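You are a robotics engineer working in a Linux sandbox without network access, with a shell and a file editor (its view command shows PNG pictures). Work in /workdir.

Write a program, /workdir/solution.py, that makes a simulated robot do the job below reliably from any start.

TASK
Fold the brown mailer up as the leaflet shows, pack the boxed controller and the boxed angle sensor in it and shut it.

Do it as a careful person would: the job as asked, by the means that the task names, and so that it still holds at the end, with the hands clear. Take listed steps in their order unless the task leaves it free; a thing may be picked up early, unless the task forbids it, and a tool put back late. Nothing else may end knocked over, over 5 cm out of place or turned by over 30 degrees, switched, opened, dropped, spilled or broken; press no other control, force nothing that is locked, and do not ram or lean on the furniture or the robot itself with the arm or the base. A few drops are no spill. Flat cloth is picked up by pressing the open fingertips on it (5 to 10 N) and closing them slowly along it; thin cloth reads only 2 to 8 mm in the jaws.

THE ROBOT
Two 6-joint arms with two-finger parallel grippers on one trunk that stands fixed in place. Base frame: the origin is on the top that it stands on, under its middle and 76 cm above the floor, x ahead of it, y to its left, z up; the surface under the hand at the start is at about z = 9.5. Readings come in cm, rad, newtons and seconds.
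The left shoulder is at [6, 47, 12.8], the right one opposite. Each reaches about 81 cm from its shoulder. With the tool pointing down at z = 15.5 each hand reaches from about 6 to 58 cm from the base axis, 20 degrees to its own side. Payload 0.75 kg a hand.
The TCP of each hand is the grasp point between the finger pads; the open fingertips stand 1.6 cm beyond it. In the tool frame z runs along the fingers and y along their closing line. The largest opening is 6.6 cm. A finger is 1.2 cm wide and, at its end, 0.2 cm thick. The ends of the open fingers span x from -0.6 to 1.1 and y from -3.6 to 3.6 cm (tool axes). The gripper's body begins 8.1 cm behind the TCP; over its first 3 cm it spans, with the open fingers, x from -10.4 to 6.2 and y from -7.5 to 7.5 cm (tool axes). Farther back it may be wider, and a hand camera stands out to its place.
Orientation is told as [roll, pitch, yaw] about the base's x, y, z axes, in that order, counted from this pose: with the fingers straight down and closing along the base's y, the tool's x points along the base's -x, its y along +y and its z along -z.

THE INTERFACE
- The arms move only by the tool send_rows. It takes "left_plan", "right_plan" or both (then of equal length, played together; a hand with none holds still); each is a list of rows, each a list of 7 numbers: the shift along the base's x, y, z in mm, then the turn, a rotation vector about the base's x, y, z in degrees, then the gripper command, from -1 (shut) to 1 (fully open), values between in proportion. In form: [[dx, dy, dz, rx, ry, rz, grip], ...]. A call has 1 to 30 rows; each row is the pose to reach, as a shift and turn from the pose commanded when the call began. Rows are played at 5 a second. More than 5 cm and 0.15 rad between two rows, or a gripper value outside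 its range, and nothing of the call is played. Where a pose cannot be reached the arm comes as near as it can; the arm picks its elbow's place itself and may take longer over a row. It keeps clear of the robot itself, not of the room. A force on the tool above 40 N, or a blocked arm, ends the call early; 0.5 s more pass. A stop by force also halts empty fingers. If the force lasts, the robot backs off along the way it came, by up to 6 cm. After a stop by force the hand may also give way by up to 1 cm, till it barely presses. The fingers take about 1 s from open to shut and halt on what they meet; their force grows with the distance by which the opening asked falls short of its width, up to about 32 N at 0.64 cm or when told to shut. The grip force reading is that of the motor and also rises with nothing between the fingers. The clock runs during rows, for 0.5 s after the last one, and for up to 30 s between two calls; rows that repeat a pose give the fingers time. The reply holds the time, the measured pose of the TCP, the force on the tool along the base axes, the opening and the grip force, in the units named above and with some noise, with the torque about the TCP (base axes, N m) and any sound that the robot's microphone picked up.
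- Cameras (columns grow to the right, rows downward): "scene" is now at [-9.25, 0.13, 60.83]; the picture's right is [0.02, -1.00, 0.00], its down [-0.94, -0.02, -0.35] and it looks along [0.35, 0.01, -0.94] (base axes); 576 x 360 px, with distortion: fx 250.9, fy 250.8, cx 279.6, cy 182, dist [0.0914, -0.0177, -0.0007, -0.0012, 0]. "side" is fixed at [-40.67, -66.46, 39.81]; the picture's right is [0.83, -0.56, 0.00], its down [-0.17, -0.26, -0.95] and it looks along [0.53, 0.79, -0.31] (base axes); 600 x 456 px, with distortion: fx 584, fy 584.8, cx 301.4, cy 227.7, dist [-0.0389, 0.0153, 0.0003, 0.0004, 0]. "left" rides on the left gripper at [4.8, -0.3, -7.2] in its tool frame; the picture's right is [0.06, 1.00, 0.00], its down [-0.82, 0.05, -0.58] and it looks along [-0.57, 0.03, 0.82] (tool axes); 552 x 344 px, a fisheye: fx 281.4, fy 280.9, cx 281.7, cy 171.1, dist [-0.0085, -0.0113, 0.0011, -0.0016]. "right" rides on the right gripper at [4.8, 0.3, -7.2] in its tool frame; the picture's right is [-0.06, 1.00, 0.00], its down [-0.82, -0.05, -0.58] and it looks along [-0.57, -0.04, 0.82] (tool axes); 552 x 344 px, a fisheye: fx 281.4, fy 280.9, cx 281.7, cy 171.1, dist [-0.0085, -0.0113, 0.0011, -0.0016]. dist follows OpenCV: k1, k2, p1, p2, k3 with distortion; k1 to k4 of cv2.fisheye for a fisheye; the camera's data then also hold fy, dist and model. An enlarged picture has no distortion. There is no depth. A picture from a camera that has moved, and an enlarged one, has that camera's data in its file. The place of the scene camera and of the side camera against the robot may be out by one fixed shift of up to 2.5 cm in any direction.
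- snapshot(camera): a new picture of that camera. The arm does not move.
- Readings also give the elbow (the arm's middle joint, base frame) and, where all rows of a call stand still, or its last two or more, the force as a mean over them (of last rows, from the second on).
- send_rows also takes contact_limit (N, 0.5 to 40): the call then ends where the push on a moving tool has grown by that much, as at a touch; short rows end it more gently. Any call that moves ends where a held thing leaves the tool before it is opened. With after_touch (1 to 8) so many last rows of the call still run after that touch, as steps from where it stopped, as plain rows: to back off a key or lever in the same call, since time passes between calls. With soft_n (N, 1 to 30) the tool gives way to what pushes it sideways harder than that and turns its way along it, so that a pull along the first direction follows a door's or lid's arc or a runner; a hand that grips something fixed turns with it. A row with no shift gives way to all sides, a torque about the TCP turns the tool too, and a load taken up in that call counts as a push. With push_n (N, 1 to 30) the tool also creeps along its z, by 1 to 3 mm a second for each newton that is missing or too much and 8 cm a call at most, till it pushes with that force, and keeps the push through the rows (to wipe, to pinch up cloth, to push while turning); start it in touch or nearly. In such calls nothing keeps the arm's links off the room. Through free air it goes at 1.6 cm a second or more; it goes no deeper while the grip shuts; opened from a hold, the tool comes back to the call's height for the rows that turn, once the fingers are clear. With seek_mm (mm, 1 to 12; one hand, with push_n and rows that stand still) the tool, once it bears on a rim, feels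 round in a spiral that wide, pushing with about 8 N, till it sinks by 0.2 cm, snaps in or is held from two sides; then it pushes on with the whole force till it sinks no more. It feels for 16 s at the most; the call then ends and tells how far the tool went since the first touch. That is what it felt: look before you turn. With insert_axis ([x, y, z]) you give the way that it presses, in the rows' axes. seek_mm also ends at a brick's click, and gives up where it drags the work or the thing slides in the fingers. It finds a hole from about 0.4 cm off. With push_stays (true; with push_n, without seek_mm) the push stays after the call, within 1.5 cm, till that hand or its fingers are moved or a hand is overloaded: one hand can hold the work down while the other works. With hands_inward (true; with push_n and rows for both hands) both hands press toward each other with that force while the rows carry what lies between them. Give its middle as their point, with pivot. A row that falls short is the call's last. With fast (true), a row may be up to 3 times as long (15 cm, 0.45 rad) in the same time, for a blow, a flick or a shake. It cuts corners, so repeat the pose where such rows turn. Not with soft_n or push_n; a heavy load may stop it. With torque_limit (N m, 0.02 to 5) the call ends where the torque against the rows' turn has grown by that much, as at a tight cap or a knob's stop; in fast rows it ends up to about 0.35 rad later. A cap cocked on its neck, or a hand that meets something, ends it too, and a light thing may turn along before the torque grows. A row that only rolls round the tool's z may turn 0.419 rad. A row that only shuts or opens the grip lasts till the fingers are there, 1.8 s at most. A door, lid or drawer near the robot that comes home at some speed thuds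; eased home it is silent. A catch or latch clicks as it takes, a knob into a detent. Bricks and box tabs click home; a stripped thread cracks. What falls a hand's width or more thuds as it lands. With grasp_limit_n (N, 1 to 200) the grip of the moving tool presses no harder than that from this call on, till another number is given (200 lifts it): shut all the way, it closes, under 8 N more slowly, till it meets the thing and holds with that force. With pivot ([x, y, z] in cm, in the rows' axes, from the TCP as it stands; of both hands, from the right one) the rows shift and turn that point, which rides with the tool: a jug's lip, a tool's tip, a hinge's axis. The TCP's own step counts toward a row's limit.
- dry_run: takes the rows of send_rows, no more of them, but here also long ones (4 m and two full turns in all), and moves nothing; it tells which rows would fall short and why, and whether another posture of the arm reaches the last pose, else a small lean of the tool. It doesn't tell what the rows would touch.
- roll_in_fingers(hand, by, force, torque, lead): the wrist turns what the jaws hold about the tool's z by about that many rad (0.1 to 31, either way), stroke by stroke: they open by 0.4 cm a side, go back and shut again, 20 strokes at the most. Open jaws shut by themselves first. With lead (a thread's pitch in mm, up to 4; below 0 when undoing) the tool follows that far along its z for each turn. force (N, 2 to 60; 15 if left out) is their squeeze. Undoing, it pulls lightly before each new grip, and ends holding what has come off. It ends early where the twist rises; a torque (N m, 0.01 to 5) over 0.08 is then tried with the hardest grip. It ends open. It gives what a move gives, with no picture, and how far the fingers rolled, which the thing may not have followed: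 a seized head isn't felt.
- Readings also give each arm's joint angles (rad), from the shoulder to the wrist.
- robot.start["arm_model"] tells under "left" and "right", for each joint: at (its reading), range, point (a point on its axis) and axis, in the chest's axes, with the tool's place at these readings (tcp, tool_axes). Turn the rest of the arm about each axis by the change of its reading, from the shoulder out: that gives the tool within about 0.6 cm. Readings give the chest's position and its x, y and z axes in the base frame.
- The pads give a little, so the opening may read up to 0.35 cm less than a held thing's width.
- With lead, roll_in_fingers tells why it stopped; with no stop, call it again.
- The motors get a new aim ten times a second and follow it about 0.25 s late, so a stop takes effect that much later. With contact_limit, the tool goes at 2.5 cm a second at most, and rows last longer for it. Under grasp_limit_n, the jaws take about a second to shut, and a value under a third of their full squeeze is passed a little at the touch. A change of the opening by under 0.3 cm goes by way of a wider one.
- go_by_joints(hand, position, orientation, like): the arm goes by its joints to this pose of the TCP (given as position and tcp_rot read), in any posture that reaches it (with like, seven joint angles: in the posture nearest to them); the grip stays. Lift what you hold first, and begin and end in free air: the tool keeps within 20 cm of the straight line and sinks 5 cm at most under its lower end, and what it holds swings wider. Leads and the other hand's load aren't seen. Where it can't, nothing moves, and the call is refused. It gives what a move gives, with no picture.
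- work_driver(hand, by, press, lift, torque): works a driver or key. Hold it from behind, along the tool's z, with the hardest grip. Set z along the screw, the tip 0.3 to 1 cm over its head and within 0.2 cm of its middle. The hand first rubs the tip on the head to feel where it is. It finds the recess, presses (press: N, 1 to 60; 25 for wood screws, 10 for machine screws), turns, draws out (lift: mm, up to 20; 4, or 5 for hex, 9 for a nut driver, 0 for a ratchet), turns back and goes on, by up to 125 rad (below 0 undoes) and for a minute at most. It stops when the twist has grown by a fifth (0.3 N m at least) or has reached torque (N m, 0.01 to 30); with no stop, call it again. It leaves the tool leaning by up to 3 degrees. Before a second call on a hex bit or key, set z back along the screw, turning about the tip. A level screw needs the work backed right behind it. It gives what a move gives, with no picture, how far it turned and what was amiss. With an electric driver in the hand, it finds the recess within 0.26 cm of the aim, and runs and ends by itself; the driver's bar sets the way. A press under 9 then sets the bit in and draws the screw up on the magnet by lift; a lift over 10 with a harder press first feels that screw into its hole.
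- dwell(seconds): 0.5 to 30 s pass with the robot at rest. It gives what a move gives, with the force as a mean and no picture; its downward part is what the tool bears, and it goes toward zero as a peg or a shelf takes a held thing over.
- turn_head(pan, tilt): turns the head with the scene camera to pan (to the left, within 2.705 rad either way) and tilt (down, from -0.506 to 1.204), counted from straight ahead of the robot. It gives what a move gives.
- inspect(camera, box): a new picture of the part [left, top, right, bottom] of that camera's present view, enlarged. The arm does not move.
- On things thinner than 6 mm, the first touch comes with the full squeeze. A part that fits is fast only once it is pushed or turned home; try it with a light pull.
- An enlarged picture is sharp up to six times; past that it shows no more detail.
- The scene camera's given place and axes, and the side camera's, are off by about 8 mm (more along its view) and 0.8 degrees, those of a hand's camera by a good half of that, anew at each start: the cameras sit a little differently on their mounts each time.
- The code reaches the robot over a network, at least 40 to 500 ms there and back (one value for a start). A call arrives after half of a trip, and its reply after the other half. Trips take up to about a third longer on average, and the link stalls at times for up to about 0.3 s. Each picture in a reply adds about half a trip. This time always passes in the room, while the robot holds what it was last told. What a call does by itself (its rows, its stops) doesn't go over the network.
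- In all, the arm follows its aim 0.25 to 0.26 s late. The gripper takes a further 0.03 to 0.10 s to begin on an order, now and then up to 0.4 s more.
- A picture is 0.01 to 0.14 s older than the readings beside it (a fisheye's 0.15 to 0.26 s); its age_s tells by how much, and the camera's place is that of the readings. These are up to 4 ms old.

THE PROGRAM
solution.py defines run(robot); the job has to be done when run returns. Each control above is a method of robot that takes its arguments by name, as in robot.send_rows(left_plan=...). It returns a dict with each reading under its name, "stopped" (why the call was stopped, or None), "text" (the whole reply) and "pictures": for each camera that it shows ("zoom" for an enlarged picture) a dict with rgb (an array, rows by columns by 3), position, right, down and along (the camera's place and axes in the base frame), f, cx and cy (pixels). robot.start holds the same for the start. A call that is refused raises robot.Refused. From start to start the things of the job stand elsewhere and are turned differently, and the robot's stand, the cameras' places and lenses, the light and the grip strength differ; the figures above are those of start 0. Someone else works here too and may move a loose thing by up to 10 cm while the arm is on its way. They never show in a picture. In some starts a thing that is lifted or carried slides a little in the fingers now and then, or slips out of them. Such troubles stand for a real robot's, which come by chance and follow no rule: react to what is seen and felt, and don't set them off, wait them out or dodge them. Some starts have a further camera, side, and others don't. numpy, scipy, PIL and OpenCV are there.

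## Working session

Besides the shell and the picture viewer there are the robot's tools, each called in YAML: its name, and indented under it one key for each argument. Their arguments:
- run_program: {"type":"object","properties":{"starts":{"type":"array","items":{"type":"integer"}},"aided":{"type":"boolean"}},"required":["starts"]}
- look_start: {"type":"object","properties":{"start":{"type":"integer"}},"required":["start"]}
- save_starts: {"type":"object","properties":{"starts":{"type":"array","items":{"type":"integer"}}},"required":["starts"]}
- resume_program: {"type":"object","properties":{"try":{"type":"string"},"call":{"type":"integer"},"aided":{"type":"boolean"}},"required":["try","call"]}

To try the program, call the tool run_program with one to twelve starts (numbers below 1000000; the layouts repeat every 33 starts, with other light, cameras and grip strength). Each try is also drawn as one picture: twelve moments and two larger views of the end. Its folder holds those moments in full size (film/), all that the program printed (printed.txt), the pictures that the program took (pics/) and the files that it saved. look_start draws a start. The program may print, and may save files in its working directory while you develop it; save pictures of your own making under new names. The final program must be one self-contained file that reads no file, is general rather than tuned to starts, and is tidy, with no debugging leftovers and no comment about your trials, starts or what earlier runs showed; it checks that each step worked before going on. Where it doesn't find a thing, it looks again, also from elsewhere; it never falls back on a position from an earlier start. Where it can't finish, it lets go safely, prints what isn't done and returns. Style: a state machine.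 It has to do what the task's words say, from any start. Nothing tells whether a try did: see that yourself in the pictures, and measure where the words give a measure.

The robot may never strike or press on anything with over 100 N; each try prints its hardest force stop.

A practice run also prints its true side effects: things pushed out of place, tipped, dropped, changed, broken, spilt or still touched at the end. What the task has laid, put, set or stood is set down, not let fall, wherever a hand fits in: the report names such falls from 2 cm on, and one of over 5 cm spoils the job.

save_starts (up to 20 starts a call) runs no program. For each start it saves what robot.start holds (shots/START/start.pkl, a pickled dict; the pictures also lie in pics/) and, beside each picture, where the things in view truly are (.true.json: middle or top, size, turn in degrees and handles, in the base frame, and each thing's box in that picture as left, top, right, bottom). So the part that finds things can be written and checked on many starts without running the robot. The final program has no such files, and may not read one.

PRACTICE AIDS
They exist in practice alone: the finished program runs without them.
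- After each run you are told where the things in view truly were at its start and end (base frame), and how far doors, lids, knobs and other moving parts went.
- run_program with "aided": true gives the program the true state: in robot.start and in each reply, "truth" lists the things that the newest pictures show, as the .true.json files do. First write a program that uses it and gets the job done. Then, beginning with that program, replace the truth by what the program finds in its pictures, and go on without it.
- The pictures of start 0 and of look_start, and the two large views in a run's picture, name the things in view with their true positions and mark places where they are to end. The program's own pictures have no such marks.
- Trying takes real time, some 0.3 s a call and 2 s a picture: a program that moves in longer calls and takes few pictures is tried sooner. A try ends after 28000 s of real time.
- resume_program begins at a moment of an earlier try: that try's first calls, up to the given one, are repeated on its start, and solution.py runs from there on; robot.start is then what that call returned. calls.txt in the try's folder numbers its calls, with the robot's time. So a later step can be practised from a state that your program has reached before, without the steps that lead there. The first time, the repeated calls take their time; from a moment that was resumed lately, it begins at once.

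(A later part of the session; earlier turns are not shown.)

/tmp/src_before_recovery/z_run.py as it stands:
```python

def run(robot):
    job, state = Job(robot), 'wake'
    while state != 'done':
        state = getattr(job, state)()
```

```bash
cd /workdir && cat src/e_job.py
```

```text
# ---------------------------------------------------------------- the job

HIGH = 24.0
SHUT = -0.7
PARKED = {'left': Pose(vec(19, 31, HIGH), tool_axes(-Z, -Y), OPEN), 'right': Pose(vec(14, -17, 22), tool_axes(-Z, X), OPEN)}
HUB = vec(13, -15, 12)
SHELF = (19.5, 24.5)
PACKING = (13, 11.8, 20)
SHUTTING = (14, 14.5, 168)
LOOKOUT = Pose(vec(14, -3, 12), tool_axes(slant(90, 20), Y), OPEN)
FINGER_RIM = np.array([(x, y, -6.5) for x in (-2.3, 2.3) for y in (-5.9, 5.9)])
HAND_RIM = np.array([(-11.3, 2.3, -12), (-11.3, -2.3, -12), (5.8, 0, -9.7), (0, 7.5, -10), (0, -7.5, -10)])
BERTHS = {'controller': 1.2, 'angle sensor': -3.0}
CHECKPOINTS = {
    'wake': ('find the mailer', ()),
    'survey': ('find the mailer', ()),
    'bring_to_edge': ('fold the front wall', ('front wall',)),
    'turn_to_back': ('fold the back wall', ('back wall', 'front wall')),
    'turn_to_side': ('fold the side walls', ('{} inner wall', '{} outer wall', '{} front ear', '{} back ear', 'front wall')),
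    'turn_to_pack': ('pack both boxed parts', ()),
    'hold_tuck': ('fold the wings and the tuck flap', ('{} lid wing', 'tuck flap')),
    'lean_lid': ('shut the lid', ('lid', 'tuck flap')),
}
SURVEY = {'left': ((0, 0, -90), (-10, 35, 180), (-20, 35, 60), (0, 0, 0)), 'right': ((90, 10, 90), (100, 35, 0), (80, 35, 170))}


class Job:
    """The states of the job. Each is a method that does one step, checks it and gives the name of the next state."""

    def __init__(self, robot):
        self.robot = robot
        self.hands = Hands(robot)
        self.eyes = Eyes(robot, self.hands)
        self.mailer = None
        self.edge = None
        self.hold = None
        self.side = 'left'
        self.ears = []
        self.unpacked = list(PARCELS)
        self.load = None
        self.source = None
        self.checkpoint = 'wake'
        self.tries = collections.Counter()

    def step(self, state):
        """Runs a state. One that fails leads to a retreat, a fresh look and another try from the last checkpoint."""
        if state in CHECKPOINTS:
            self.checkpoint = state
        try:
            return getattr(self, state)()
        except (Failed, self.robot.Refused) as trouble:
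            print(f'{state}: {trouble}')
            SAY('FAILED', state, trouble)
            return 'recover' if self.may_try('recover', 5) else 'give_up'

    def may_try(self, what, limit):
        """Counts one more try of something at this stage of the job, and tells whether that is within the limit."""
        key = (what, self.checkpoint, self.side, len(self.unpacked))
        self.tries[key] += 1
        return self.tries[key] <= limit

    def look(self, loose=None, leeway=2.5, **how):
        """Finds the mailer anew; it must lie within `leeway` of where it was expected."""
        before, self.mailer = self.mailer, self.eyes.look(self.mailer, loose or {}, **how)
        if not self.lies_at((*before.origin[:2], before.yaw), leeway):
            raise Failed('the mailer is not where it should be')
        return self.mailer

    def lies_at(self, station, leeway=2.0):
        return np.linalg.norm(self.mailer.origin[:2] - station[:2]) < leeway and abs(wrap(self.mailer.yaw - station[2])) < 4 * leeway

    def expect(self, name, least):
        if self.mailer.fold[name] < least:
            raise Failed(f'the {name} stays at {self.mailer.fold[name]:.0f} degrees')

    def retreat(self, hand):
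        """Frees a hand of the mailer, draws it clear and parks it."""
        arm = self.hands[hand]
        with contextlib.suppress(Failed):
            if self.hold and self.hold[0] == hand:
                self.let_go()
            elif arm.aim.tip[2] < 20:
                pose = self.within_reach(hand, arm.pose.opened(arm.aim.opening))
                packing = hand == 'right' and self.checkpoint == 'turn_to_pack'
                if arm.width > 0.07 and not packing:
                    pose = pose.opened(OPEN)
                elif arm.width > arm.aim.opening + 0.3 and not self.load:
                    pose = pose.opened(min(OPEN, arm.width + 1))
                clear = pose.shifted(6 * Z) if packing else pose.back(5)
                self.hands.move(speed=1.5, free=False, **{hand: [pose, self.within_reach(hand, clear)]})
        with contextlib.suppress(Failed):
            self.rise(hand)
        self.hands.reset(hand)
        self.park(hand)

    def recover(self):
        if self.load and not self.has_load():
            self.load = self.hands.holder = None
        for hand in sorted(HANDS, key=lambda hand: self.hands.holder == hand):
            self.retreat(hand)
        if self.checkpoint not in ('wake', 'survey'):
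            self.look({name.format(self.side): 15 for name in CHECKPOINTS[self.checkpoint][1]}, np.inf)
        return self.checkpoint

    def give_up(self):
        tasks = [task for task, _ in CHECKPOINTS.values()]
        print('Not done:', ', '.join(dict.fromkeys(tasks[list(CHECKPOINTS).index(self.checkpoint):])))
        for hand in HANDS:
            with contextlib.suppress(Failed, self.robot.Refused):
                self.retreat(hand)
        if self.load and self.has_load():
            with contextlib.suppress(Failed, self.robot.Refused):
                self.relay(self.source.back(9).opened(self.hands['right'].aim.opening))
                self.set_down(self.source)
        return 'done'

    def rise(self, hand):
        self.hands.move(speed=3.5, **{hand: self.above(hand, self.hands[hand].aim)})

    def above(self, hand, pose):
        """The pose lifted clear of the mailer, and straightened or drawn toward the shoulder if the arm needs that."""
        pose = pose.at_height(max(pose.tip[2], HIGH if hand == 'left' else 14))
        if hand == 'left':
            pose = pose.shifted(max(0, 17 - pose.tip[1], 17 - pose.back(12).tip[1]) * Y)
        for _ in range(40):
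            joints = self.hands[hand].joints_for(pose)
            if np.linalg.norm(pose.back(21.6).tip - SHOULDER[hand]) > 58.5:
                pose = pose.shifted(0.5 * SIDES[hand] * -Y)
            elif joints is None or joints[4] > JOINT_HIGH[4] - 0.08:
                pose = pose.turned(turn(2 * unit(np.cross(Z, pose.axes[:, 2]))), pose.tip)
        return pose

    def within_reach(self, hand, pose):
        """The pose, leant about its tip toward the shoulder as far as the arm needs that."""
        for _ in range(30):
            wrist = pose.back(21.6).tip - SHOULDER[hand]
            if np.linalg.norm(wrist) > 59.3:
                pose = pose.turned(turn(unit(np.cross(pose.axes[:, 2], wrist))), pose.tip)
        return pose

    def park(self, hand):
        self.approach(hand, PARKED[hand].opened(self.hands[hand].aim.opening) if hand == 'right' and self.load else PARKED[hand])

    def wake(self):
        for hand in HANDS:
            self.hands.reset(hand)
        self.hands.move(speed=3.5, **{hand: self.hands[hand].aim.shifted(-7 * X + Z) for hand in HANDS})
        self.hands.travel(**PARKED)
        return 'survey'

    def find_blank(self):
        """The flat blank, an enlarged view of it, and that view put in its true place; looks from several angles."""
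        eyes = self.eyes
        eyes.scene_fix = (np.zeros(3), np.zeros(3))
        for pan, aside in ((0.15, 0), (0.35, 8), (0, 8)):
            self.hands.take(self.robot.turn_head(pan=pan, tilt=1.2))
            if aside:
                self.hands.travel(left=PARKED['left'].shifted(aside * vec(0.5, 1, 0.8)))
            blank = search(Mailer((10, 20), -90), eyes.wide(), 20, 180)
            close = eyes.close(np.array([blank.at(u, v) for u in (-22, 0, 22) for v in ((-6, 6) if u else (-13, 28))]))
            placed, _, agree, share = eyes.place_camera(blank, close, blank.origin, [np.zeros(3)])
            if share > 0.7 and agree > 150:
                return blank, close, placed
        raise Failed('the flat blank is not to be found')

    def survey(self):
        """Uses the flat blank as the target by which to calibrate the cameras and the arms."""
        eyes = self.eyes
        blank, close, placed = self.find_blank()
        shots, shifts, middle = [], {hand: [] for hand in HANDS}, blank.at(0, 4) * [1, 1, 0]
        for hand in HANDS:
            for toward, tilt, bulk in SURVEY[hand]:
                self.hands.travel(**{hand: self.viewpoint(hand, middle, tool_axes(slant(toward, tilt), level(bulk)))})
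                arm, given = self.hands[hand], eyes.snapshot(hand)
                shift = mount_shift(given, *forward(hand, arm.joints))
                shifts[hand] += [] if shift is None else [shift]
                pose = arm.pose
                guess = eyes.mounted(hand, given, arm.joints, arm.zero, eyes.mount[hand])
                seen, covariance, agree, share = eyes.place_camera(blank, guess, pose.tip, [a * pose.axes[:, 2] for a in (0, -6, 6)])
                if share > 0.7 and agree > 70:
                    weight = np.linalg.cholesky(np.linalg.inv(covariance + np.diag([0.06] * 3 + [0.25] * 3) ** 2)).T
                    shots.append((hand, arm.joints, given, seen, pose.tip, weight))
            self.park(hand)
        if min(sum(shot[0] == hand for shot in shots) for hand in HANDS) < 2:
            raise Failed('the hands did not get a good view of the blank')
        self.mailer = eyes.solve(blank, (close, placed), shots, shifts)
        self.look(leeway=0.4)
        self.edge = table_edge(eyes.wide())
        return 'bring_to_edge'

    def viewpoint(self, hand, target, axes):
        """A pose within reach from which the hand's camera looks at the target, or as near to it as may be."""
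        sight = axes @ unit(vec(-0.45, 0, 0.9))
        tip = target + 13 * sight / sight[2]
        tip[:2] = np.clip(tip[:2], (-8, 14), (22, 28)) if hand == 'left' else np.clip(tip[:2], (12, -5), (17, 14))
        pose = Pose(tip, axes, OPEN)
        while np.linalg.norm(pose.back(21.6).tip - SHOULDER[hand]) > 57:
            pose = pose.shifted(-Y)
        return pose

    # ---- holding the mailer

    def approach(self, hand, pose):
        """Goes over the mailer to a pose beside or above it."""
        self.rise(hand)
        route = self.hands.swing(hand, self.above(hand, pose))
        self.hands.move(speed=5, hold=1, fast=True, **{hand: [self.above(hand, step) for step in route]})

    def wall_pose(self, hand, mailer, name, along, bulk, lean=0, depth=3.0):
        """The pose that holds a standing wall from above, `along` its top from the middle."""
        axes, _ = mailer.frames()[name]
        if name == 'front wall':
            tip, down, run = mailer.on(name, along, -HALF_DEPTH - WALL + depth), axes[:, 1], axes[:, 0]
        elif name == 'tuck flap':
            tip, down, run = mailer.on(name, along, TUCK_HINGE + TUCK - depth), -axes[:, 1], axes[:, 0]
        else:
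            s = SIDES[name.split()[0]]
            tip, down, run = mailer.on(name, s * (SIDE_HINGE + WALL - depth), along, 0.28), -s * axes[:, 0], axes[:, 1]
        return Pose(tip, tool_axes(cos(lean) * down + sin(lean) * run, bulk * run), SHUT)

    def take_hold(self, hand, name, along, bulk, lean=0, depth=3.0):
        def pose():
            return self.wall_pose(hand, self.mailer, name, along, bulk, lean, depth)

        def over():
            return self.within_reach(hand, pose().back(5).opened(3.6))

        self.approach(hand, over())
        self.look()
        self.mailer.fold['front wall'] = max(52, self.mailer.fold['front wall'])
        self.hands.move(speed=1.5, hold=1, **{hand: [over(), pose().opened(3.6)]})
        self.hands.move(hold=2, free=False, **{hand: pose()})
        self.note_hold(hand, name)

    def note_hold(self, hand, name):
        SHOW('hold', hand)
        if self.hands[hand].width < 0.07:
            raise Failed(f'the {hand} hand has not got the {name}')
        axes, origin = self.mailer.frames()[name]
        pose = self.hands[hand].pose
        self.hands.holder = hand
        self.hold = (hand, name, Pose((pose.tip - origin) @ axes, axes.T @ pose.axes, SHUT))

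    def holding(self, mailer):
        """Where the holding hand must be for the mailer to lie like this."""
        _, name, local = self.hold
        axes, origin = mailer.frames()[name]
        return Pose(origin + axes @ local.tip, axes @ local.axes, SHUT)

    def carry(self, path, speed=2.0):
        self.hands.move(speed=speed, free=False, **{self.hold[0]: [self.holding(mailer) for mailer in path]})
        self.mailer = path[-1]

    def slide(self, *stations, lift=0.15):
        """Slides the held mailer to the last station (x, y, yaw, fold of the front wall), by way of those still ahead."""
        def lying(station, lift):
            return self.mailer.placed(*station[:3], lift).folded({'front wall': station[3]})

        end = stations[-1][2]
        middle = (stations[0][2] + end) / 2
        path, here = [], vec(*self.mailer.origin[:2], middle + wrap(self.mailer.yaw - middle), self.mailer.fold['front wall'])
        for station in [station for station in stations if abs(station[2] - end) < abs(here[2] - end) + 15]:
            station = np.r_[station, here[len(station):]]
            count = int(abs(station - here)[2:].max() / 5) + 1
            path += [lying(here + (station - here) * k / count, lift) for k in range(count + 1)]
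            here = station
        self.carry(path + [lying(here, 0)])

    def bring(self, grip, *stations, lift=0.15):
        """Has the left hand put the mailer at the last station, unless it lies there already."""
        while self.hold or not self.lies_at(stations[-1]):
            if not self.may_try('bring', 8):
                raise Failed('the mailer does not go where it is led')
            if not self.hold:
                self.take_hold('left', *grip)
            self.slide(*stations, lift=lift)
            self.let_go()
            self.park('left')
            self.look({'front wall': 12, 'back wall': 4, 'lid': 4, 'tuck flap': 4})

    def let_go(self):
        hand = self.hold[0]
        arm = self.hands[hand]
        pose = self.within_reach(hand, arm.aim.shifted(max(0, arm.pose.tip[2] - arm.aim.tip[2]) * Z))
        self.hands.holder = self.hold = None
        clear = self.within_reach(hand, pose.opened(4.4).back(5.5))
        self.hands.move(free=False, **{hand: [pose, pose.opened(1.2), pose.opened(2), pose.opened(4.4), clear]})
        self.rise(hand)

    def pressing(self, hand, pose, depth):
        """The aim at which the soft arm presses straight down at this pose, giving by that much."""
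        return pose.shifted(depth * (0.45 * unit((SHOULDER[hand] - pose.tip) * [1, 1, 0]) - Z))

    def press(self, hand, pose, depth):
        """Comes down on card that lies on the table until the arm gives by about that much."""
        arm = self.hands[hand]
        self.hands.move(**{hand: pose.shifted(1.2 * Z)})
        for _ in range(4):
            self.hands.move(speed=0.5, free=False, hold=1, **{hand: pose.shifted(-depth * Z)})
            SHOW('press', hand)
< truncated lines 301-365 >
...0))
        return 'turn_to_back'

    def turn_to_back(self):
        self.bring(('front wall', 0, 1), (3, 19.5, -90), (3, 19.5, 30, 100), (min(9.5, self.edge + 22), 22.5, 90, 68))
        if self.mailer.fold['back wall'] > 76:
            return 'turn_to_side'
        return 'crease_front' if self.mailer.fold['front wall'] < 50 and self.may_try('crease', 1) else 'fold_back'

    def fold_back(self):
        """The right hand pins a side flap; the left one swings the lid over and presses the back wall's crease in."""
        def pin():
            return Pose(self.mailer.at(-16.5, 2.5, 0.2), tool_axes(slant(138, 38), level(48)), SHUT)

        def behind(angle, v, tilt):
            ahead = self.mailer.yaw - 90
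            tip = self.mailer.folded({'back wall': angle}).on('back wall', -3, v, -0.5)
            return Pose(tip, tool_axes(slant(ahead, tilt), level(ahead)), SHUT)

        def at_lid(angle):
            return behind(angle, 24, np.interp(angle, (70, 140), (45, 10)))

        def at_wall(angle):
            return behind(angle, 10.2, np.interp(angle, (95, 140), (55, 10)))

        first = self.mailer.fold['back wall'] - 11

        def outside():
            return behind(first, 28.5, 45) if first < 20 else at_lid(first - 8)

        self.approach('left', outside())
        self.approach('right', pin())
        self.look()
        self.press('right', pin(), 0.9)
        self.hands.move(speed=3.5, left=[outside().shifted(self.mailer.along(0, 1, 7)), outside()])
        self.hands.move(speed=1.8, free=False, hold=1, left=[at_lid(angle) for angle in np.r_[first:146:5]])
        self.mailer = self.mailer.folded({'back wall': 136, 'lid': 9})
        self.look({'back wall': 8, 'lid': 8, 'tuck flap': 6})
        self.hands.move(speed=1.2, free=False, left=[at_lid(144), behind(141, 19, 10), behind(140, 14, 10)]
                        + [at_wall(140)])
        self.hands.move(speed=0.3, free=False, left=[at_wall(angle) for angle in (148, 157)])
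        SHOW('crease', 'left')
        depth = 0
        while self.hands['left'].pose.tip[2] > 2.4 and depth < 3 and self.hands['left'].force[2] < 32:
            depth += min(0.5, self.hands['left'].pose.tip[2] - 2.15)
            self.hands.move(speed=0.25, free=False, left=self.pressing('left', at_wall(157), depth))
            SHOW('crease', 'left')
        self.mailer = self.mailer.folded({'back wall': 91, 'lid': 0, 'tuck flap': 0, 'left back ear': -27, 'right back ear': -27})
        self.hands.move(speed=1.5, free=False, left=[at_wall(angle) for angle in np.r_[156:84:-8]] + [at_wall(84).back(4)])
        self.hands.move(free=False, right=pin().shifted(4 * Z))
        self.park('right')
        self.hands.move(speed=3.5, left=self.hands['left'].aim.shifted(self.mailer.along(0, 2.5, 0)))
        self.rise('left')
        self.look({'back wall': 10, 'front wall': 12, 'lid': 5, 'tuck flap': 4, 'left back ear': 9, 'right back ear': 9})
        self.expect('back wall', 76)
        return 'turn_to_side'

    # ---- the side walls

    def turn_to_side(self):
        if self.side == 'left':
            self.bring(('front wall', 3, -1), (8.5, 18, 40, 82), (8.8, 15.2, -14, 78))
        else:
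            self.bring(('left outer wall', -1, -1, 6), (9.5, 20.5, -10), (9, 21, 30), (11.5, 20, 70), (10.5, 15, 120), (10.8, 10.4, 153))
        return 'check_side' if self.mailer.fold[f'{self.side} outer wall'] > 78 else 'hold_for_side'

    def hold_for_side(self):
        """The right hand takes the mailer and bears it down on the table, so that it does not swivel when pushed."""
        if self.side == 'left':
            self.take_hold('right', 'front wall', 6, 1, -8, 2.5)
            self.slide((9, 16.9, -12, 82))
        else:
            self.take_hold('right', 'left outer wall', -2, -1, 0, 3.3)
            self.slide((10.5, 10.6, 152))
        pose = self.pressing('right', self.hands['right'].aim, 1.1)
        self.hands.move(speed=0.5, free=False, right=pose.turned(turn(self.mailer.along(0, 4 * (self.side == 'right'))), pose.tip))
        SHOW('bear', 'right')
        self.look({'front wall': 5})
        if self.mailer.fold[f'{self.side} outer wall'] >= 25:
            return 'straighten_back'
        self.ears = ['front', 'back']
        return 'fold_ear'

    def come_to(self, pose):
        """Brings the left hand to a pose in free air: straight if it is at work nearby, else from above."""
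        if self.hands['left'].aim.tip[2] > 20:
            self.approach('left', pose)
        self.hands.move(speed=3, left=pose)

    def ear_pose(self, wall, angle):
        """The shut hand with its fingertips on an ear's outer face; they climb, so that the ear does not dig in."""
        s, k = SIDES[self.side], 1 if wall == 'back' else -1
        tip = self.mailer.at(s * (EAR_HINGE + 3.1 * cos(angle) + 0.4 * sin(angle)), k * (HALF_DEPTH - 3.1 * sin(angle) + 0.4 * cos(angle)),
                             np.interp(angle, (20, 120), (0.9, 1.7)))
        swing = np.interp(angle, (50, 130), (0, 22 if wall == 'back' else -10))
        fingers = slant(heading(self.mailer.along(-s * cos(swing), sin(swing))), 54)
        return Pose(tip, tool_axes(fingers, self.mailer.along(0, 0.2 * (wall == 'front'), 1)), SHUT)

    def fold_ear(self):
        """Pushes the next ear in, far enough for it to stay across the mailer's open end."""
        arm, wall = self.hands['left'], self.ears[0]
        name, away = f'{self.side} {wall} ear', self.mailer.along(SIDES[self.side] * 4.5, 0, 2.5)
        rest = min(0, self.mailer.fold[name])
        start = self.ear_pose(wall, rest - 35).shifted(self.mailer.along(0, rest / 40 * (1 if wall == 'front' else -1)))
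        self.come_to(start.shifted(away))
        self.hands.move(speed=3, left=start)
        self.hands.move(speed=0.8, free=False, hold=1, left=[self.ear_pose(wall, angle) for angle in np.linspace(rest - 15, 167, 13)])
        SHOW('ear', 'left')
        missed = np.linalg.norm((arm.pose.tip - arm.aim.tip)[:2]) > 0.6
        self.hands.move(speed=1.2, free=False, left=[self.ear_pose(wall, angle) for angle in np.r_[140:59:-20]]
                        + [self.ear_pose(wall, 60).shifted(away)])
        self.mailer = self.mailer.folded({name: 20 if missed else 82})
        self.look({name: 20, f'{wall} wall': 5}, hands=['left'])
        if (not missed and self.mailer.fold[name] > 62) or not self.may_try('ear', 4):
            self.ears.pop(0)
        return 'fold_ear' if self.ears else 'raise_side'

    def across(self, inner, outer):
        """The pose with its two fingertips at these points (u, w) of the side in hand, leaning away from the lid."""
        s = SIDES[self.side]
        tilt = np.degrees(np.arctan2(inner[1] - outer[1], outer[0] - inner[0]))
        v, lean = (-1.0, 11) if self.side == 'left' else (0.4, np.interp(tilt, (28, 45), (27, 8)))
        inner, outer = self.mailer.at(s * inner[0], v, inner[1]), self.mailer.at(s * outer[0], v, outer[1])
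        fingers = self.mailer.along(-s * sin(tilt) * cos(lean), sin(lean), -cos(tilt) * cos(lean))
        return Pose((inner + outer) / 2, tool_axes(fingers, self.mailer.along(0, s)), np.linalg.norm(inner - outer))

    def raise_side(self):
        """Lifts the mailer a little to get a finger under the side flap, and swings that flap upright."""
        def scoop(u, w):
            return self.across((u - OPEN * cos(45), w + OPEN * sin(45)), (u, w))

        def arc(angle):
            return scoop(SIDE_HINGE + 11 * cos(angle) + 0.1 * sin(angle), 11 * sin(angle) - 0.1 * cos(angle))

        down = self.hands['right'].aim
        if self.hands['left'].aim.tip[2] > 20:
            self.approach('left', scoop(23, 10))
        self.hands.move(speed=3.5, left=Pose(scoop(23, 10).tip, self.hands['left'].aim.axes, SHUT))
        self.hands.travel(left=scoop(23, 10))
        self.hands.move(speed=3.5, left=scoop(23, 0.9))
        tipped = down.turned(turn(self.mailer.along(0, -12)), self.mailer.at(-SIDE_HINGE, 0, 1)).shifted(2.6 * Z)
        self.hands.move(speed=1, free=False, right=down.shifted(5 * Z) if self.side == 'left' else tipped)
        self.hands.move(speed=1.5, free=False, left=[scoop(19.3, 0.9), scoop(19.1, 2.2)])
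        self.hands.move(speed=1, free=False, right=down)
        self.hands.move(speed=1.5, free=False, left=[arc(angle) for angle in np.r_[15:104:8]])
        SHOW('up')
        self.hands.move(speed=2, free=False, left=[arc(angle) for angle in np.r_[85:34:-10]] + [arc(35).back(5)])
        self.mailer = self.mailer.folded({f'{self.side} outer wall': 42})
        self.look({f'{self.side} outer wall': 20, 'back wall': 6}, hands=['left'])
        self.expect(f'{self.side} outer wall', 25)
        return 'straighten_back'

    def straighten_back(self):
        """Nudges the lid forward by its wing, for a back wall that leans outward lifts its ear into the roll's way."""
        axes, v = self.across((0, 1), (1, 0)).axes, 7.6

        def at(u, v, w):
            return Pose(self.mailer.at(u, v, w), axes, SHUT)

        if self.side == 'left' and self.mailer.fold['back wall'] < 85:
            self.come_to(at(-17, 0, 13))
            self.hands.move(speed=3, left=[at(-16, 10.5, 13), at(-10.5, 10.5, 11)])
            for _ in range(5):
                self.hands.move(speed=0.8, free=False, left=[at(-10.5, v, 11), at(-10.5, 10.5, 11)])
                self.mailer = self.mailer.folded({'back wall': 85})
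                angle = self.look({'back wall': 6, 'left outer wall': 9}).fold['back wall']
                if angle > 85.5:
                    break
                v -= (87.5 - angle) / 3.3
            self.hands.move(speed=3, left=[at(-16, 10.5, 13), at(-19, 2, 13)])
        return 'roll_side'

    def on_flap(self, outer, top, inner, reach=18.4):
        """The point (u, w) on the back of the inner wall, with the side's three creases at these angles."""
        side, s = self.side, SIDES[self.side]
        mailer = self.mailer.folded({f'{side} outer wall': outer, f'{side} wall top': top, f'{side} inner wall': inner})
        local = (mailer.on(f'{side} inner wall', s * reach, 0, -0.2) - mailer.origin) @ mailer.axes
        return vec(s * local[0], local[2])

    def pinch(self, u, w):
        """One fingertip at (u, w) inside the mailer, and the other at the outer face of the upright side wall."""
        return self.across((u, w), (SIDE_HINGE + 0.15, w + 0.08 * (SIDE_HINGE + 0.15 - u)))

    def roll_side(self):
        """One finger rolls the flap over the ears and leads its edge down, while the other backs the outer wall."""
        side, fold = self.side, self.mailer.fold
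        first, curl = max(6, fold[f'{side} outer wall'] - 16), fold[f'{side} wall top'] + fold[f'{side} inner wall']

        def push(outer, top, inner, tilt):
            point = self.on_flap(outer, max(top, curl - inner), inner)
            opening = np.clip((SIDE_HINGE + 0.45 - point[0]) / cos(tilt), 0.3, OPEN)
            return self.across(point, point + opening * vec(cos(tilt), -sin(tilt)))

        def cup(outer):
            point = vec(SIDE_HINGE + 4.2 * cos(outer) + 0.15 * sin(outer), 4.2 * sin(outer) - 0.15 * cos(outer))
            return self.across(point + OPEN * vec(-cos(45), sin(45)), point)

        def straddle(inner, reach, height):
            return self.across(self.on_flap(90, 90, inner, reach), (SIDE_HINGE + 0.15, height))

        if curl < 50:
            raising = [push(angle, 0, 0, 45) for angle in np.linspace(first, 82, 6)]
            rolling = [push(92, 5, 5, 45), push(92, 30, 6, 45), push(92, 55, 7, 42), push(92, 80, 8, 36)]
        else:
            raising, rolling = [cup(angle) for angle in np.linspace(first, 82, 6)], []
        self.come_to(raising[0].shifted(self.mailer.along(SIDES[side] * 5.5 * cos(first), 0, 4.5 * sin(first))))
        self.hands.move(speed=1.5, left=raising[0])
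        self.hands.move(speed=1, free=False, left=raising[1:])
        if side == 'left':
            upright = turn((fold['front wall'] - 89.5) * self.mailer.along(1, 0))
            pose = self.hands['right'].aim.turned(upright, self.mailer.at(0, -HALF_DEPTH, -1.1))
            self.hands.move(speed=0.5, free=False, right=self.within_reach('right', pose))
        self.hands.move(speed=1, free=False, left=rolling + [straddle(10, 18.4, 3.2)])
        if side == 'right':
            self.let_go()
            self.park('right')
        self.hands.heard = ''
        self.hands.move(speed=1, free=False, left=[straddle(25, 19, 3), straddle(40, 19.6, 2.4), straddle(55, 20, 1.7)])
        self.hands.move(speed=1, free=False, left=[self.pinch(*point) for point in ((5.2, 1.4), (5.8, 1.5), (6.3, 1.9), (6.8, 2.4), (7.3, 2.8))])
        parts = ('outer wall', 'wall top', 'inner wall', 'front ear', 'back ear')
        self.mailer = self.mailer.folded({'front wall': 87, **{f'{side} {part}': 90 for part in parts}})
        return 'lock_side'

    def lock_side(self):
        """Squeezes the doubled wall and draws it down until its tab clicks into the floor, then presses it home."""
        arm, grip = self.hands['left'], self.pinch(7.7, 2.8)
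        if arm.aim.tip[2] > 20:
            self.come_to(grip.opened(3.6).back(5.5))
            self.hands.move(speed=1, free=False, left=grip.opened(3.6))
        self.hands.move(speed=1, free=False, hold=2, left=grip.opened(0.55))
        SHOW('squeezed', 'left')
        thickness = arm.width
        if not 0.6 < thickness < 1.1:
            raise Failed(f'the {self.side} wall is not doubled')
        for squeeze in (0.23, 0.29, 0.18, 0.33):
            if 'click' in self.hands.heard:
                break
            firm = grip.opened(thickness - squeeze)
            self.hands.move(speed=1, free=False, hold=2, left=[grip.opened(1), firm])
            self.hands.move(speed=0.5, free=False, hold=1, left=self.pressing('left', firm, 1.5))
            SHOW('dragged', 'left')
            self.hands.move(free=False, left=[arm.pose.opened(firm.opening), arm.pose.opened(1)])
        top = arm.pose.opened(SHUT).at_height(CARD / 2 + WALL + 0.1).shifted(self.mailer.along(0, -0.6))
        over = top.shifted(1.5 * Z)
        self.hands.move(speed=1.5, free=False, left=[arm.pose.opened(3), over.opened(3)])
        self.hands.move(hold=2, left=over)
        self.hands.move(speed=0.5, free=False, hold=2, left=top.shifted(-0.5 * Z))
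        SHOW('pressed', 'left')
        self.hands.move(free=False, left=[over, over.back(4)])
        self.rise('left')
        if self.hold:
            self.let_go()
            self.park('right')
        return 'check_side'

    def check_side(self):
        self.look({f'{self.side} outer wall': 10, 'front wall': 9, 'back wall': 9})
        self.expect(f'{self.side} outer wall', 78)
        if 'click' not in self.hands.heard and self.may_try('lock', 2):
            return 'lock_side'
        if self.side == 'right':
            return 'turn_to_pack'
        self.side = 'right'
        self.hands.heard = ''
        return 'turn_to_side'
```

```bash
cd /workdir && cat src/f_pack.py src/d_eyes.py src/d_boxes.py src/z_run.py; cat dev/sum.py
```

```text
    # ---- packing

    def turn_to_pack(self):
        self.bring(('tuck flap', 0, -1), (12, 17, 152), (12, 17, 20), PACKING, lift=0.4)
        return 'place' if self.load else 'take_stock'

    def take_stock(self):
        """Chooses what to pack next, and sees that the first parcel lies clear of the second one's berth."""
        if len(self.unpacked) == len(PARCELS):
            return 'pick'
        self.park('right')
        self.look()
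        if not self.unpacked:
            return 'hold_tuck'
        parcel = self.find_inside('controller')
        clear = parcel and ((parcel.corners - self.mailer.origin) @ self.mailer.axes[:, 0]).min() > -0.5
        return 'make_room' if not clear and self.may_try('spread', 2) else 'pick'

    def find_inside(self, name):
        view = self.eyes.close(np.array([self.mailer.at(u, v) for u in (-9, 9) for v in (-6, 6)]))
        return find_parcel(name, view, self.mailer.at(0, 0, CARD / 2), 5, self.mailer)

    def relay(self, goal):
        """Takes the right hand to a pose by way of the open space between post and shelf, where it does its turning."""
        def at_hub(pose):
            swivel = heading(HUB - SHOULDER['right']) - heading(pose.tip - SHOULDER['right'])
            return Pose(HUB, turn(swivel * Z) @ pose.axes, goal.opening)

        for pose in (at_hub(self.hands['right'].aim), at_hub(goal), goal):
            self.hands.travel(right=pose)

    def grasp(self, parcel, bulk, lean=0):
        """The pose that holds a parcel by its long sides, with the hand's bulk toward the end nearer to `bulk`."""
        end = parcel.axes[:, 0] * np.sign(parcel.axes[:, 0] @ bulk)
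        tip = parcel.top + (parcel.size[0] / 2 - 2.6) * end - 0.95 * Z
        pose = Pose(tip, tool_axes(slant(heading(-end), 4), end), OPEN)
        overlap = (pose.tip + FINGER_RIM @ pose.axes.T)[:, 0].max() - (SHELF[1] - 0.8)
        return pose.turned(turn((np.clip(7 * overlap, 0, 11) * -np.sign(end[1]) or lean) * end), tip)

    def room(self, parcel, pose):
        """How far the right hand keeps from things on the shelf, the post, its own base and its roll's limit."""
        joints = self.hands['right'].joints_for(pose)
        if joints is None:
            return -np.inf
        rim, shelf = (pose.tip + HAND_RIM @ pose.axes.T)[:, :2], np.clip(parcel.corners[:, 0].max() + 4, *SHELF)
        return min(shelf + 2 - rim[:, 0].max(), np.linalg.norm(rim, axis=1).min() - 3.8,
                   np.linalg.norm(rim - SHOULDER['right'][:2], axis=1).min() - 6.5, 40 * (JOINT_HIGH[5] - 0.04 - abs(joints[5])))

    def hover(self, parcel):
        """Looks at a parcel from close above; gives it as seen there, and the roomiest grasp that the arm can reach."""
        ways = [(sign * parcel.axes[:, 0], lean) for sign in (1, -1) for lean in (0, 7, -7, 12, -12)]
        rooms = [2.5 * np.tanh(self.room(parcel, self.grasp(parcel, *way)) / 2.5) - abs(way[1]) / 3.5 for way in ways]
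        SAY('  room', np.array(rooms))
        side = seen = None
        for bulk, lean in (ways[i] for i in np.argsort(rooms)[::-1]):
            grip = self.grasp(parcel, bulk, lean)
            if self.room(parcel, grip) < -1.5:
                continue
            if side is None or side @ bulk < 0:
                side = bulk
                self.relay(grip.shifted(-4 * bulk).at_height(12.5 if parcel.top[0] > 12 else 9))
                seen = find_parcel(parcel.name, self.eyes.from_hand('right'), parcel.top * [1, 1, 0] + TRAY * Z, 4)
                if not seen or np.linalg.norm(seen.top - parcel.top) > 2.5:
                    raise Failed(f'the boxed {parcel.name} is not where it was')
            grip = self.grasp(seen, bulk, lean)
            if self.hands.reaches('right', grip.shifted(-0.2 * Z)):
                return seen, grip
        raise Failed(f'the boxed {parcel.name} lies where the hand cannot get at it')

    def seek(self, name):
        """Looks for a parcel on the right of the table: from the head, then from the hand in several places."""
        parcel = find_parcel(name, self.eyes.wide(), vec(6, -16, TRAY), 19)
        for x, y, bulk in ((14, -14, 150), (14, -26, 180), (12, -22, 0), (13, -8, 60)):
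            if parcel:
                break
            self.relay(Pose(vec(x, y, 14), tool_axes(-Z, level(bulk)), OPEN))
            parcel = find_parcel(name, self.eyes.from_hand('right'), vec(x, y, TRAY) + 8 * level(bulk), 14)
        if not parcel:
            raise Failed(f'the boxed {name} is not to be found')
        return parcel

    def pick(self):
        name, arm = self.unpacked[0], self.hands['right']
        seen, grip = self.hover(self.seek(name))
        self.hands.move(hold=1, right=[grip.back(9), grip.back(2.4)])
        self.hands.move(speed=0.6, free=False, right=grip)
        SHOW('down', 'right')
        if arm.pose.tip[2] > grip.tip[2] + 0.6:
            raise Failed(f'the fingers came down on the boxed {name}')
        self.hands.move(free=False, hold=2, right=[grip.opened(seen.size[1] - 0.2), grip.opened(seen.size[1] - 1)])
        SHOW('gripped', 'right')
        self.load = Parcel(name, (seen.top - arm.pose.tip) @ arm.pose.axes * [1, 0, 1], arm.pose.axes.T @ seen.axes)
        self.check_load()
        self.hands.holder, self.source = 'right', grip
        self.hands.move(speed=1.5, free=False, right=arm.aim.back(9))
        return 'place'

    def has_load(self):
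        return abs(self.hands['right'].width - self.load.size[1] + 0.1) < 0.45

    def check_load(self):
        if not self.has_load():
            raise Failed(f'the right hand has not got the boxed {self.load.name}')

    def loaded(self, pose):
        """The parcel in the right hand, with that hand at this pose."""
        return Parcel(self.load.name, pose.tip + pose.axes @ self.load.top, pose.axes @ self.load.axes)

    def weigh_up_load(self):
        """Sees how the parcel now sits between the fingers."""
        self.check_load()
        pose, view = self.hands['right'].pose, self.eyes.from_hand('right')
        found = self.loaded(pose)
        score, found = best_match([found.moved(depth * Z).moved(rotation_vector=tilt * Y) for depth in (-0.8, -0.4, 0, 0.4)
                                   for tilt in range(-24, 25, 6)], view, (2, 0.1), 0.1)
        SAY('  load', round(float(score), 2), (found.top - self.loaded(pose).top) @ found.axes, turn_vector(self.loaded(pose).axes.T @ found.axes))
        if score > 0.3:
            self.load = Parcel(found.name, (found.top - pose.tip) @ pose.axes, pose.axes.T @ found.axes)

    def inside(self, u, v, w, opening):
        """The right hand in the mailer, its jaws closing across it, leaning so as to clear both lid and front wall."""
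        lean = np.interp(v, (-2, 0.5), (3, 17))
        return Pose(self.mailer.at(u, v, w), tool_axes(slant(self.mailer.yaw + 90, lean), self.mailer.along(0, -1)), opening)

    def set_down(self, pose):
        """Lowers the parcel till it bears, with the hand at about this pose, and lets go of it."""
        arm = self.hands['right']
        pose = pose.opened(arm.aim.opening)
        self.hands.move(speed=0.8, free=False, hold=1, right=[pose.shifted(height * Z) for height in (5, 1, 0.5, 0, -0.5)])
        SHOW('set down', 'right')
        self.check_load()
        if arm.pose.tip[2] > pose.tip[2] + 1.2:
            raise Failed(f'the boxed {self.load.name} came down on something')
        free = pose.at_height(arm.pose.tip[2]).opened(self.load.size[1] + 0.45)
        self.load = self.hands.holder = None
        self.hands.move(free=False, hold=2, right=[free.opened(pose.opening), free])
        self.hands.move(speed=1.5, free=False, right=[free.shifted(2 * Z), self.within_reach('right', free.shifted(8.5 * Z))])

    def place(self):
        name, arm = self.load.name, self.hands['right']
        u, squeeze = BERTHS[name], arm.aim.opening

        def down():
            pose = self.inside(u, -1, 1.15, squeeze)
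            middle = (self.loaded(pose).corners.mean(0) - self.mailer.origin) @ self.mailer.axes
            return self.inside(u, np.clip(-0.7 - middle[1], -2, 0.8), 1.15, squeeze)

        self.relay(self.within_reach('right', down().shifted(9.5 * Z)))
        self.look()
        self.weigh_up_load()
        self.hands.move(hold=1, right=self.within_reach('right', down().shifted(8.5 * Z)))
        self.set_down(down())
        self.unpacked.remove(name)
        return 'take_stock'

    def make_room(self):
        """Spreads the fingers between the first parcel and the far side wall, which shoves that parcel aside."""
        def low(opening):
            return self.inside(-2.7, 0.9, 1.0, opening)

        self.relay(self.within_reach('right', low(0.2).shifted(8 * Z)))
        self.look()
        self.hands.move(hold=1, right=self.within_reach('right', low(0.2).shifted(7 * Z)))
        self.hands.move(speed=1, free=False, right=low(0.2))
        self.hands.move(free=False, hold=1, right=[low(opening) for opening in np.linspace(0.7, 4.2, 8)])
        SHOW('spread', 'right')
        self.hands.move(speed=1.5, free=False, right=[low(3.3), self.within_reach('right', low(3.3).shifted(9 * Z))])
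        return 'take_stock'
# ---------------------------------------------------------------- seeing and calibrating

JOINT_SPREAD = np.radians([1.6, 0.9, 0.9, 2.5, 2.0, 2.5])


class Eyes:
    """Takes pictures, corrects their cameras' places, and finds the mailer in them."""

    def __init__(self, robot, hands):
        self.robot, self.hands = robot, hands
        self.scene = None
        self.scene_fix = (np.zeros(3), np.zeros(3))
        self.mount = {hand: np.zeros(6) for hand in HANDS}

    def snapshot(self, camera):
        return View(self.robot.snapshot(camera=camera)['pictures'][camera])

    def wide(self):
        self.scene = self.snapshot('scene')
        return self.scene.moved(*self.scene_fix)

    def close(self, points):
        """An enlarged part of the scene camera's view that holds these points."""
        pixels = self.scene.moved(*self.scene_fix).project(points)
        low, high = np.maximum(pixels.min(0) - 14, 0), np.minimum(pixels.max(0) + 14, self.scene.size)
        box = [int(v) for v in (*low, *high)]
        return View(self.robot.inspect(camera='scene', box=box)['pictures']['zoom']).moved(*self.scene_fix)

    def mounted(self, hand, view, joints, zero, mount):
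        (tcp, axes), (true_tcp, true_axes) = forward(hand, joints), forward(hand, joints + zero)
        view = view.moved(axes @ mount[:3], axes @ mount[3:])
        return view.moved(true_tcp - tcp, turn_vector(true_axes @ axes.T), tcp)

    def from_hand(self, hand):
        arm = self.hands[hand]
        return self.mounted(hand, self.snapshot(hand), arm.joints, arm.zero, self.mount[hand])

    def place_camera(self, mailer, view, pivot, starts):
        """Where a camera must be to see the flat blank as it does: the view, its covariance, and the agreement."""
        results = []
        for start in starts:
            first = view.moved(np.zeros(3), start, pivot)
            x, covariance, agree, share = fit(lambda x: (mailer, [first.moved(x[:3], x[3:], pivot)]),
                                              [1.2] * 3 + [4] * 3, (3, 2.2, 1.5, 1, 0.6, 0.4, 0.3))
            results.append((first.moved(x[:3], x[3:], pivot), covariance, agree, share))
        return max(results, key=lambda result: result[2])

    def solve(self, mailer, scene, shots, shifts):
        """Finds each arm's joint zeros and each camera's true place from pictures of the blank lying still."""
        given_scene, placed_scene = scene

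        def unpack(x):
            return x[:3] * [1, 1, 0], x[2] * Z, {hand: x[3 + 12 * i:15 + 12 * i] for i, hand in enumerate(HANDS)}

        def difference(a, b, pivot):
            rotation = a.axes @ b.axes.T
            return np.r_[a.position + rotation @ (pivot - b.position) - pivot, turn_vector(rotation)]

        def misfit(x):
            shift, spin, arms = unpack(x)
            terms = [difference(placed_scene.moved(shift, spin, mailer.origin), given_scene, given_scene.position)
                     / [1.2, 1.2, 1.2, 0.8, 0.8, 0.8]]
            for hand, own in arms.items():
                known = len(shifts[hand]) > 0
                terms += [own[:6] / JOINT_SPREAD, own[9:] / 0.45,
                          (own[6:9] - np.median(shifts[hand], 0)) / 0.07 if known else own[6:9] / 0.4]
            for hand, joints, given, placed, pivot, weight in shots:
                expected = self.mounted(hand, given, joints, arms[hand][:6], arms[hand][6:])
                terms.append(weight @ difference(placed.moved(shift, spin, mailer.origin), expected, pivot))
                terms.append((forward(hand, joints + arms[hand][:6])[0] - forward(hand, joints)[0]) / 0.8)
            return np.concatenate(terms)

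        result = least_squares(misfit, np.zeros(27), loss='soft_l1', f_scale=2, x_scale='jac')
        shift, spin, arms = unpack(result.x)
        for hand, own in arms.items():
            self.hands[hand].calibrate(own[:6])
            self.mount[hand] = own[6:]
        fix = difference(placed_scene.moved(shift, spin, mailer.origin), given_scene, given_scene.position)
        self.scene_fix = (fix[:3], fix[3:])
        return Mailer(mailer.origin + shift, mailer.yaw + spin[2])

    def refine(self, mailer, views, loose, held):
        names = [name for name in mailer.fold if name in loose or 'top' not in name]

        def build(x):
            trial = copy.copy(mailer)
            trial.origin, trial.axes = mailer.origin + x[:3], turn(x[3:6]) @ mailer.axes
            trial.fold = {**mailer.fold, **{name: mailer.fold[name] + d for name, d in zip(names, x[6:])}}
            return trial, views

        spread = [1.5, 1.5, 0.4 if held else 0.02, *[3 if held else 0.1] * 2, 8] + [loose.get(name, 1.5) for name in names]
        x, covariance, agree, share = fit(build, spread, (2.2, 1.6, 1.0, 0.6, 0.4, 0.3))
        found = build(x)[0]
        return found, agree, share

    def make_out(self, mailer, views, loose, held):
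        frames = stacked_frames(mailer)
        views = views + [self.close(apply(frames[0][EDGE_PANEL], EDGE_POINT) + frames[1][EDGE_PANEL])]
        found, agree, share = self.refine(mailer, views, loose, held)
        for name in (name for name in loose if loose[name] >= 10):
            other = scan(found, views, name)
            if other is not found:
                results = (found, agree, share), self.refine(other, views, loose, held)
                found, agree, share = results[int(results[1][2] > share - 0.01)]
        return share * (agree > 40), found

    def look(self, mailer, loose, hands=(), held=False):
        """The mailer as it now is, given how it was expected.

        `loose` tells by how much which folds may be off; those off by 10 or more are tried at every angle."""
        if not held:
            mailer = Mailer(mailer.origin, mailer.yaw).folded(mailer.fold)
        views = [self.from_hand(hand) for hand in hands]
        results = [self.make_out(mailer, views, loose, held)]
        if results[0][0] < 0.8:
            results.append(self.make_out(search(mailer, self.wide(), 14, 60), views, loose, held))
        share, found = max(results, key=lambda result: result[0])
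        if share < 0.62:
            raise Failed('the mailer is not to be made out in the pictures')
        return found
# ---------------------------------------------------------------- the boxed parts

PARCELS = {'controller': vec(7.8, 5.6, 2.0), 'angle sensor': vec(6.2, 4.0, 1.9)}
BAND = 0.17
TRAY = 0.4


class Parcel:
    """A boxed part: the middle of its top, and its axes (along, across, up). A white band runs along its top."""

    def __init__(self, name, top, axes):
        self.name, self.size, self.top, self.axes = name, PARCELS[name], top, axes

    def moved(self, shift=(0, 0, 0), rotation_vector=(0, 0, 0)):
        return Parcel(self.name, self.top + self.axes @ shift, self.axes @ turn(rotation_vector))

    @property
    def corners(self):
        return self.top + np.array([(a, b, c) for a in (-0.5, 0.5) for b in (-0.5, 0.5) for c in (-1, 0)]) * self.size @ self.axes.T

    def match(self, view, reach, pitch, mailer=None):
        """Shifts the parcel within the plane of its top to where a view best shows its colour and its edges.

        Gives a score from 0 to 1 and the shifted parcel. What is out of sight counts for little."""
        length, width = np.round(self.size[:2] / pitch).astype(int)
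        band, spare = round(BAND * width), np.round(np.broadcast_to(reach, 2) / pitch).astype(int)
        along, across = (pitch * (np.arange(n + 2 * k + 1) - n / 2 - k) for n, k in zip((length, width), spare))
        points = self.top + np.dstack(np.meshgrid(along, across)) @ self.axes[:, :2].T
        pixels = view.project(points)
        logs = cv2.remap(view.logs, pixels.astype(np.float32), None, cv2.INTER_LINEAR) - view.cast
        red, green, blue = np.moveaxis(logs, 2, 0)
        colour = np.clip(((blue - red if self.name == 'controller' else green - blue - 2 * abs(red - green)) - 0.1) / 0.3, 0, 1)
        sides, ends = (np.tanh(np.linalg.norm(np.gradient(logs, axis=axis), axis=2) / 0.25) for axis in (0, 1))
        shown = view.inside(pixels)
        if mailer:
            shown &= first_hit(stacked_frames(mailer), view.position, points.reshape(-1, 3)).reshape(shown.shape) > 0.98

        def mean(values, rows, columns):
            sums = cv2.integral(np.dstack([values * shown + 0.1 * ~shown, shown + 0.25 * ~shown]))
            (top, bottom), (left, right) = ([slice(i, i + 2 * k + 1) for i in (a, b + 1)] for (a, b), k in zip((rows, columns), spare[::-1]))
            sums = sums[bottom, right] - sums[top, right] - sums[bottom, left] + sums[top, left]
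            return sums[..., 0] / sums[..., 1]

        edges = sum(mean(sides, (row, row), (0, length)) for row in (0, band, width))
        edges += sum(mean(ends, (0, width), (column, column)) for column in (0, length))
        filled = mean(colour, (band, width), (0, length)) - 0.5 * mean(colour, (0, band), (0, length))
        scores = edges / 5 * np.sqrt(np.clip(filled, 0, 1))
        row, column = np.unravel_index(scores.argmax(), scores.shape)
        return scores.max(), self.moved(pitch * vec(column - spare[0], row - spare[1], 0))


def best_match(parcels, *how):
    return max((parcel.match(*how) for parcel in parcels), key=lambda result: result[0])


def find_parcel(name, view, near, reach, mailer=None):
    """The parcel of that name, lying flat on the level of `near` and within `reach` of it; None if it is not seen."""
    found = Parcel(name, near + PARCELS[name][2] * Z, np.eye(3))
    for angles, reach, pitch in ((range(0, 360, 8), reach, 0.3), (np.r_[-8:9:2, 172:189:2], 1.8, 0.15), (range(-2, 3), 0.4, 0.1)):
        score, found = best_match([found.moved(rotation_vector=angle * Z) for angle in angles], view, reach, pitch, mailer)
    SAY('  parcel', name, found.top, round(heading(found.axes[:, 0]), 1), round(float(score), 2))
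    return found if score > 0.3 else None



def run(robot):
    job, state = Job(robot), 'wake'
    while state != 'done':
        state = job.step(state)
"""sum.py N [N2] : one-screen summary of runs N..N2"""
import sys,glob,re
a=int(sys.argv[1]); b=int(sys.argv[2]) if len(sys.argv)>2 else 999
for d in sorted(glob.glob('/workdir/runs/*')):
    n=int(d.split('/')[-1][:3])
    if not a<=n<=b: continue
    try: L=open(d+'/log.txt').read().splitlines()
    except FileNotFoundError: print(d,'no log'); continue
    o=[]; st=None; last=''; lo=1; bad=[]; err=0
    def g(l,k):
        m=re.search(r' %s (-?\d+)(/-?\d+)?'%k,l); return k+(m[1]+(m[2] or '') if m else '0')
    for l in L:
        w=l.split()
        if w[2]=='look':
            last=l; lo=min(lo,float(w[4]))
            m=re.search(r'err \[\s*(\S+)\s+(\S+)',l)
            if m: err=max(err,abs(float(m[1])),abs(float(m[2])))
        if w[2] in('STATE','END'):
            if st=='turn_to_back': o.append(g(last,'FW'))
            if st=='fold_back': o.append(g(last,'BW'))
            if st=='straighten_back' and 'LIW' not in last: o.append(g(last,'BW'))
            if st=='fold_tuck': o.append(g(last,'TF'))
            if st=='press_lid': o.append(g(last,'L')+g(last,'BW'))
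            if st=='bring_to_edge': o.append('d')
            if st=='fold_ear': o.append('e')
            if st=='make_room': o.append('room')
            st=w[3]
        if w[2]=='squeezed': o.append('sq'+w[-1])
        if 'click' in l: o.append('clk')
        if w[2]=='true': t=re.search(r'\[\s*(\S+)\s+(\S+)\s+\S+\s*\] (\S+)',l); t='%s(%.1f,%.1f,%.0f)'%(w[3][0],float(t[1]),float(t[2]),float(t[3])); o+=[t]*([t]!=o[-1:])
        if w[2]=='shut': o.append('s')
        if w[2] in('FAILED','EXC') or ('TEXT' in l and 'click' not in l and 'force on' not in l and st!='lean_lid'): bad.append('    %s: %s'%(st,re.sub(r'the move was stopped: stopped in|the force on the tool passed its limit|\(the readings.*','',l)[:120]))
    print(d.split('/')[-1],L[-1][:32],'minshare %.2f err %.1f'%(lo,err),' '.join(o)); print('\n'.join(bad[:7]+(['    ...%d'%len(bad)] if len(bad)>7 else []))) if bad else 0
```

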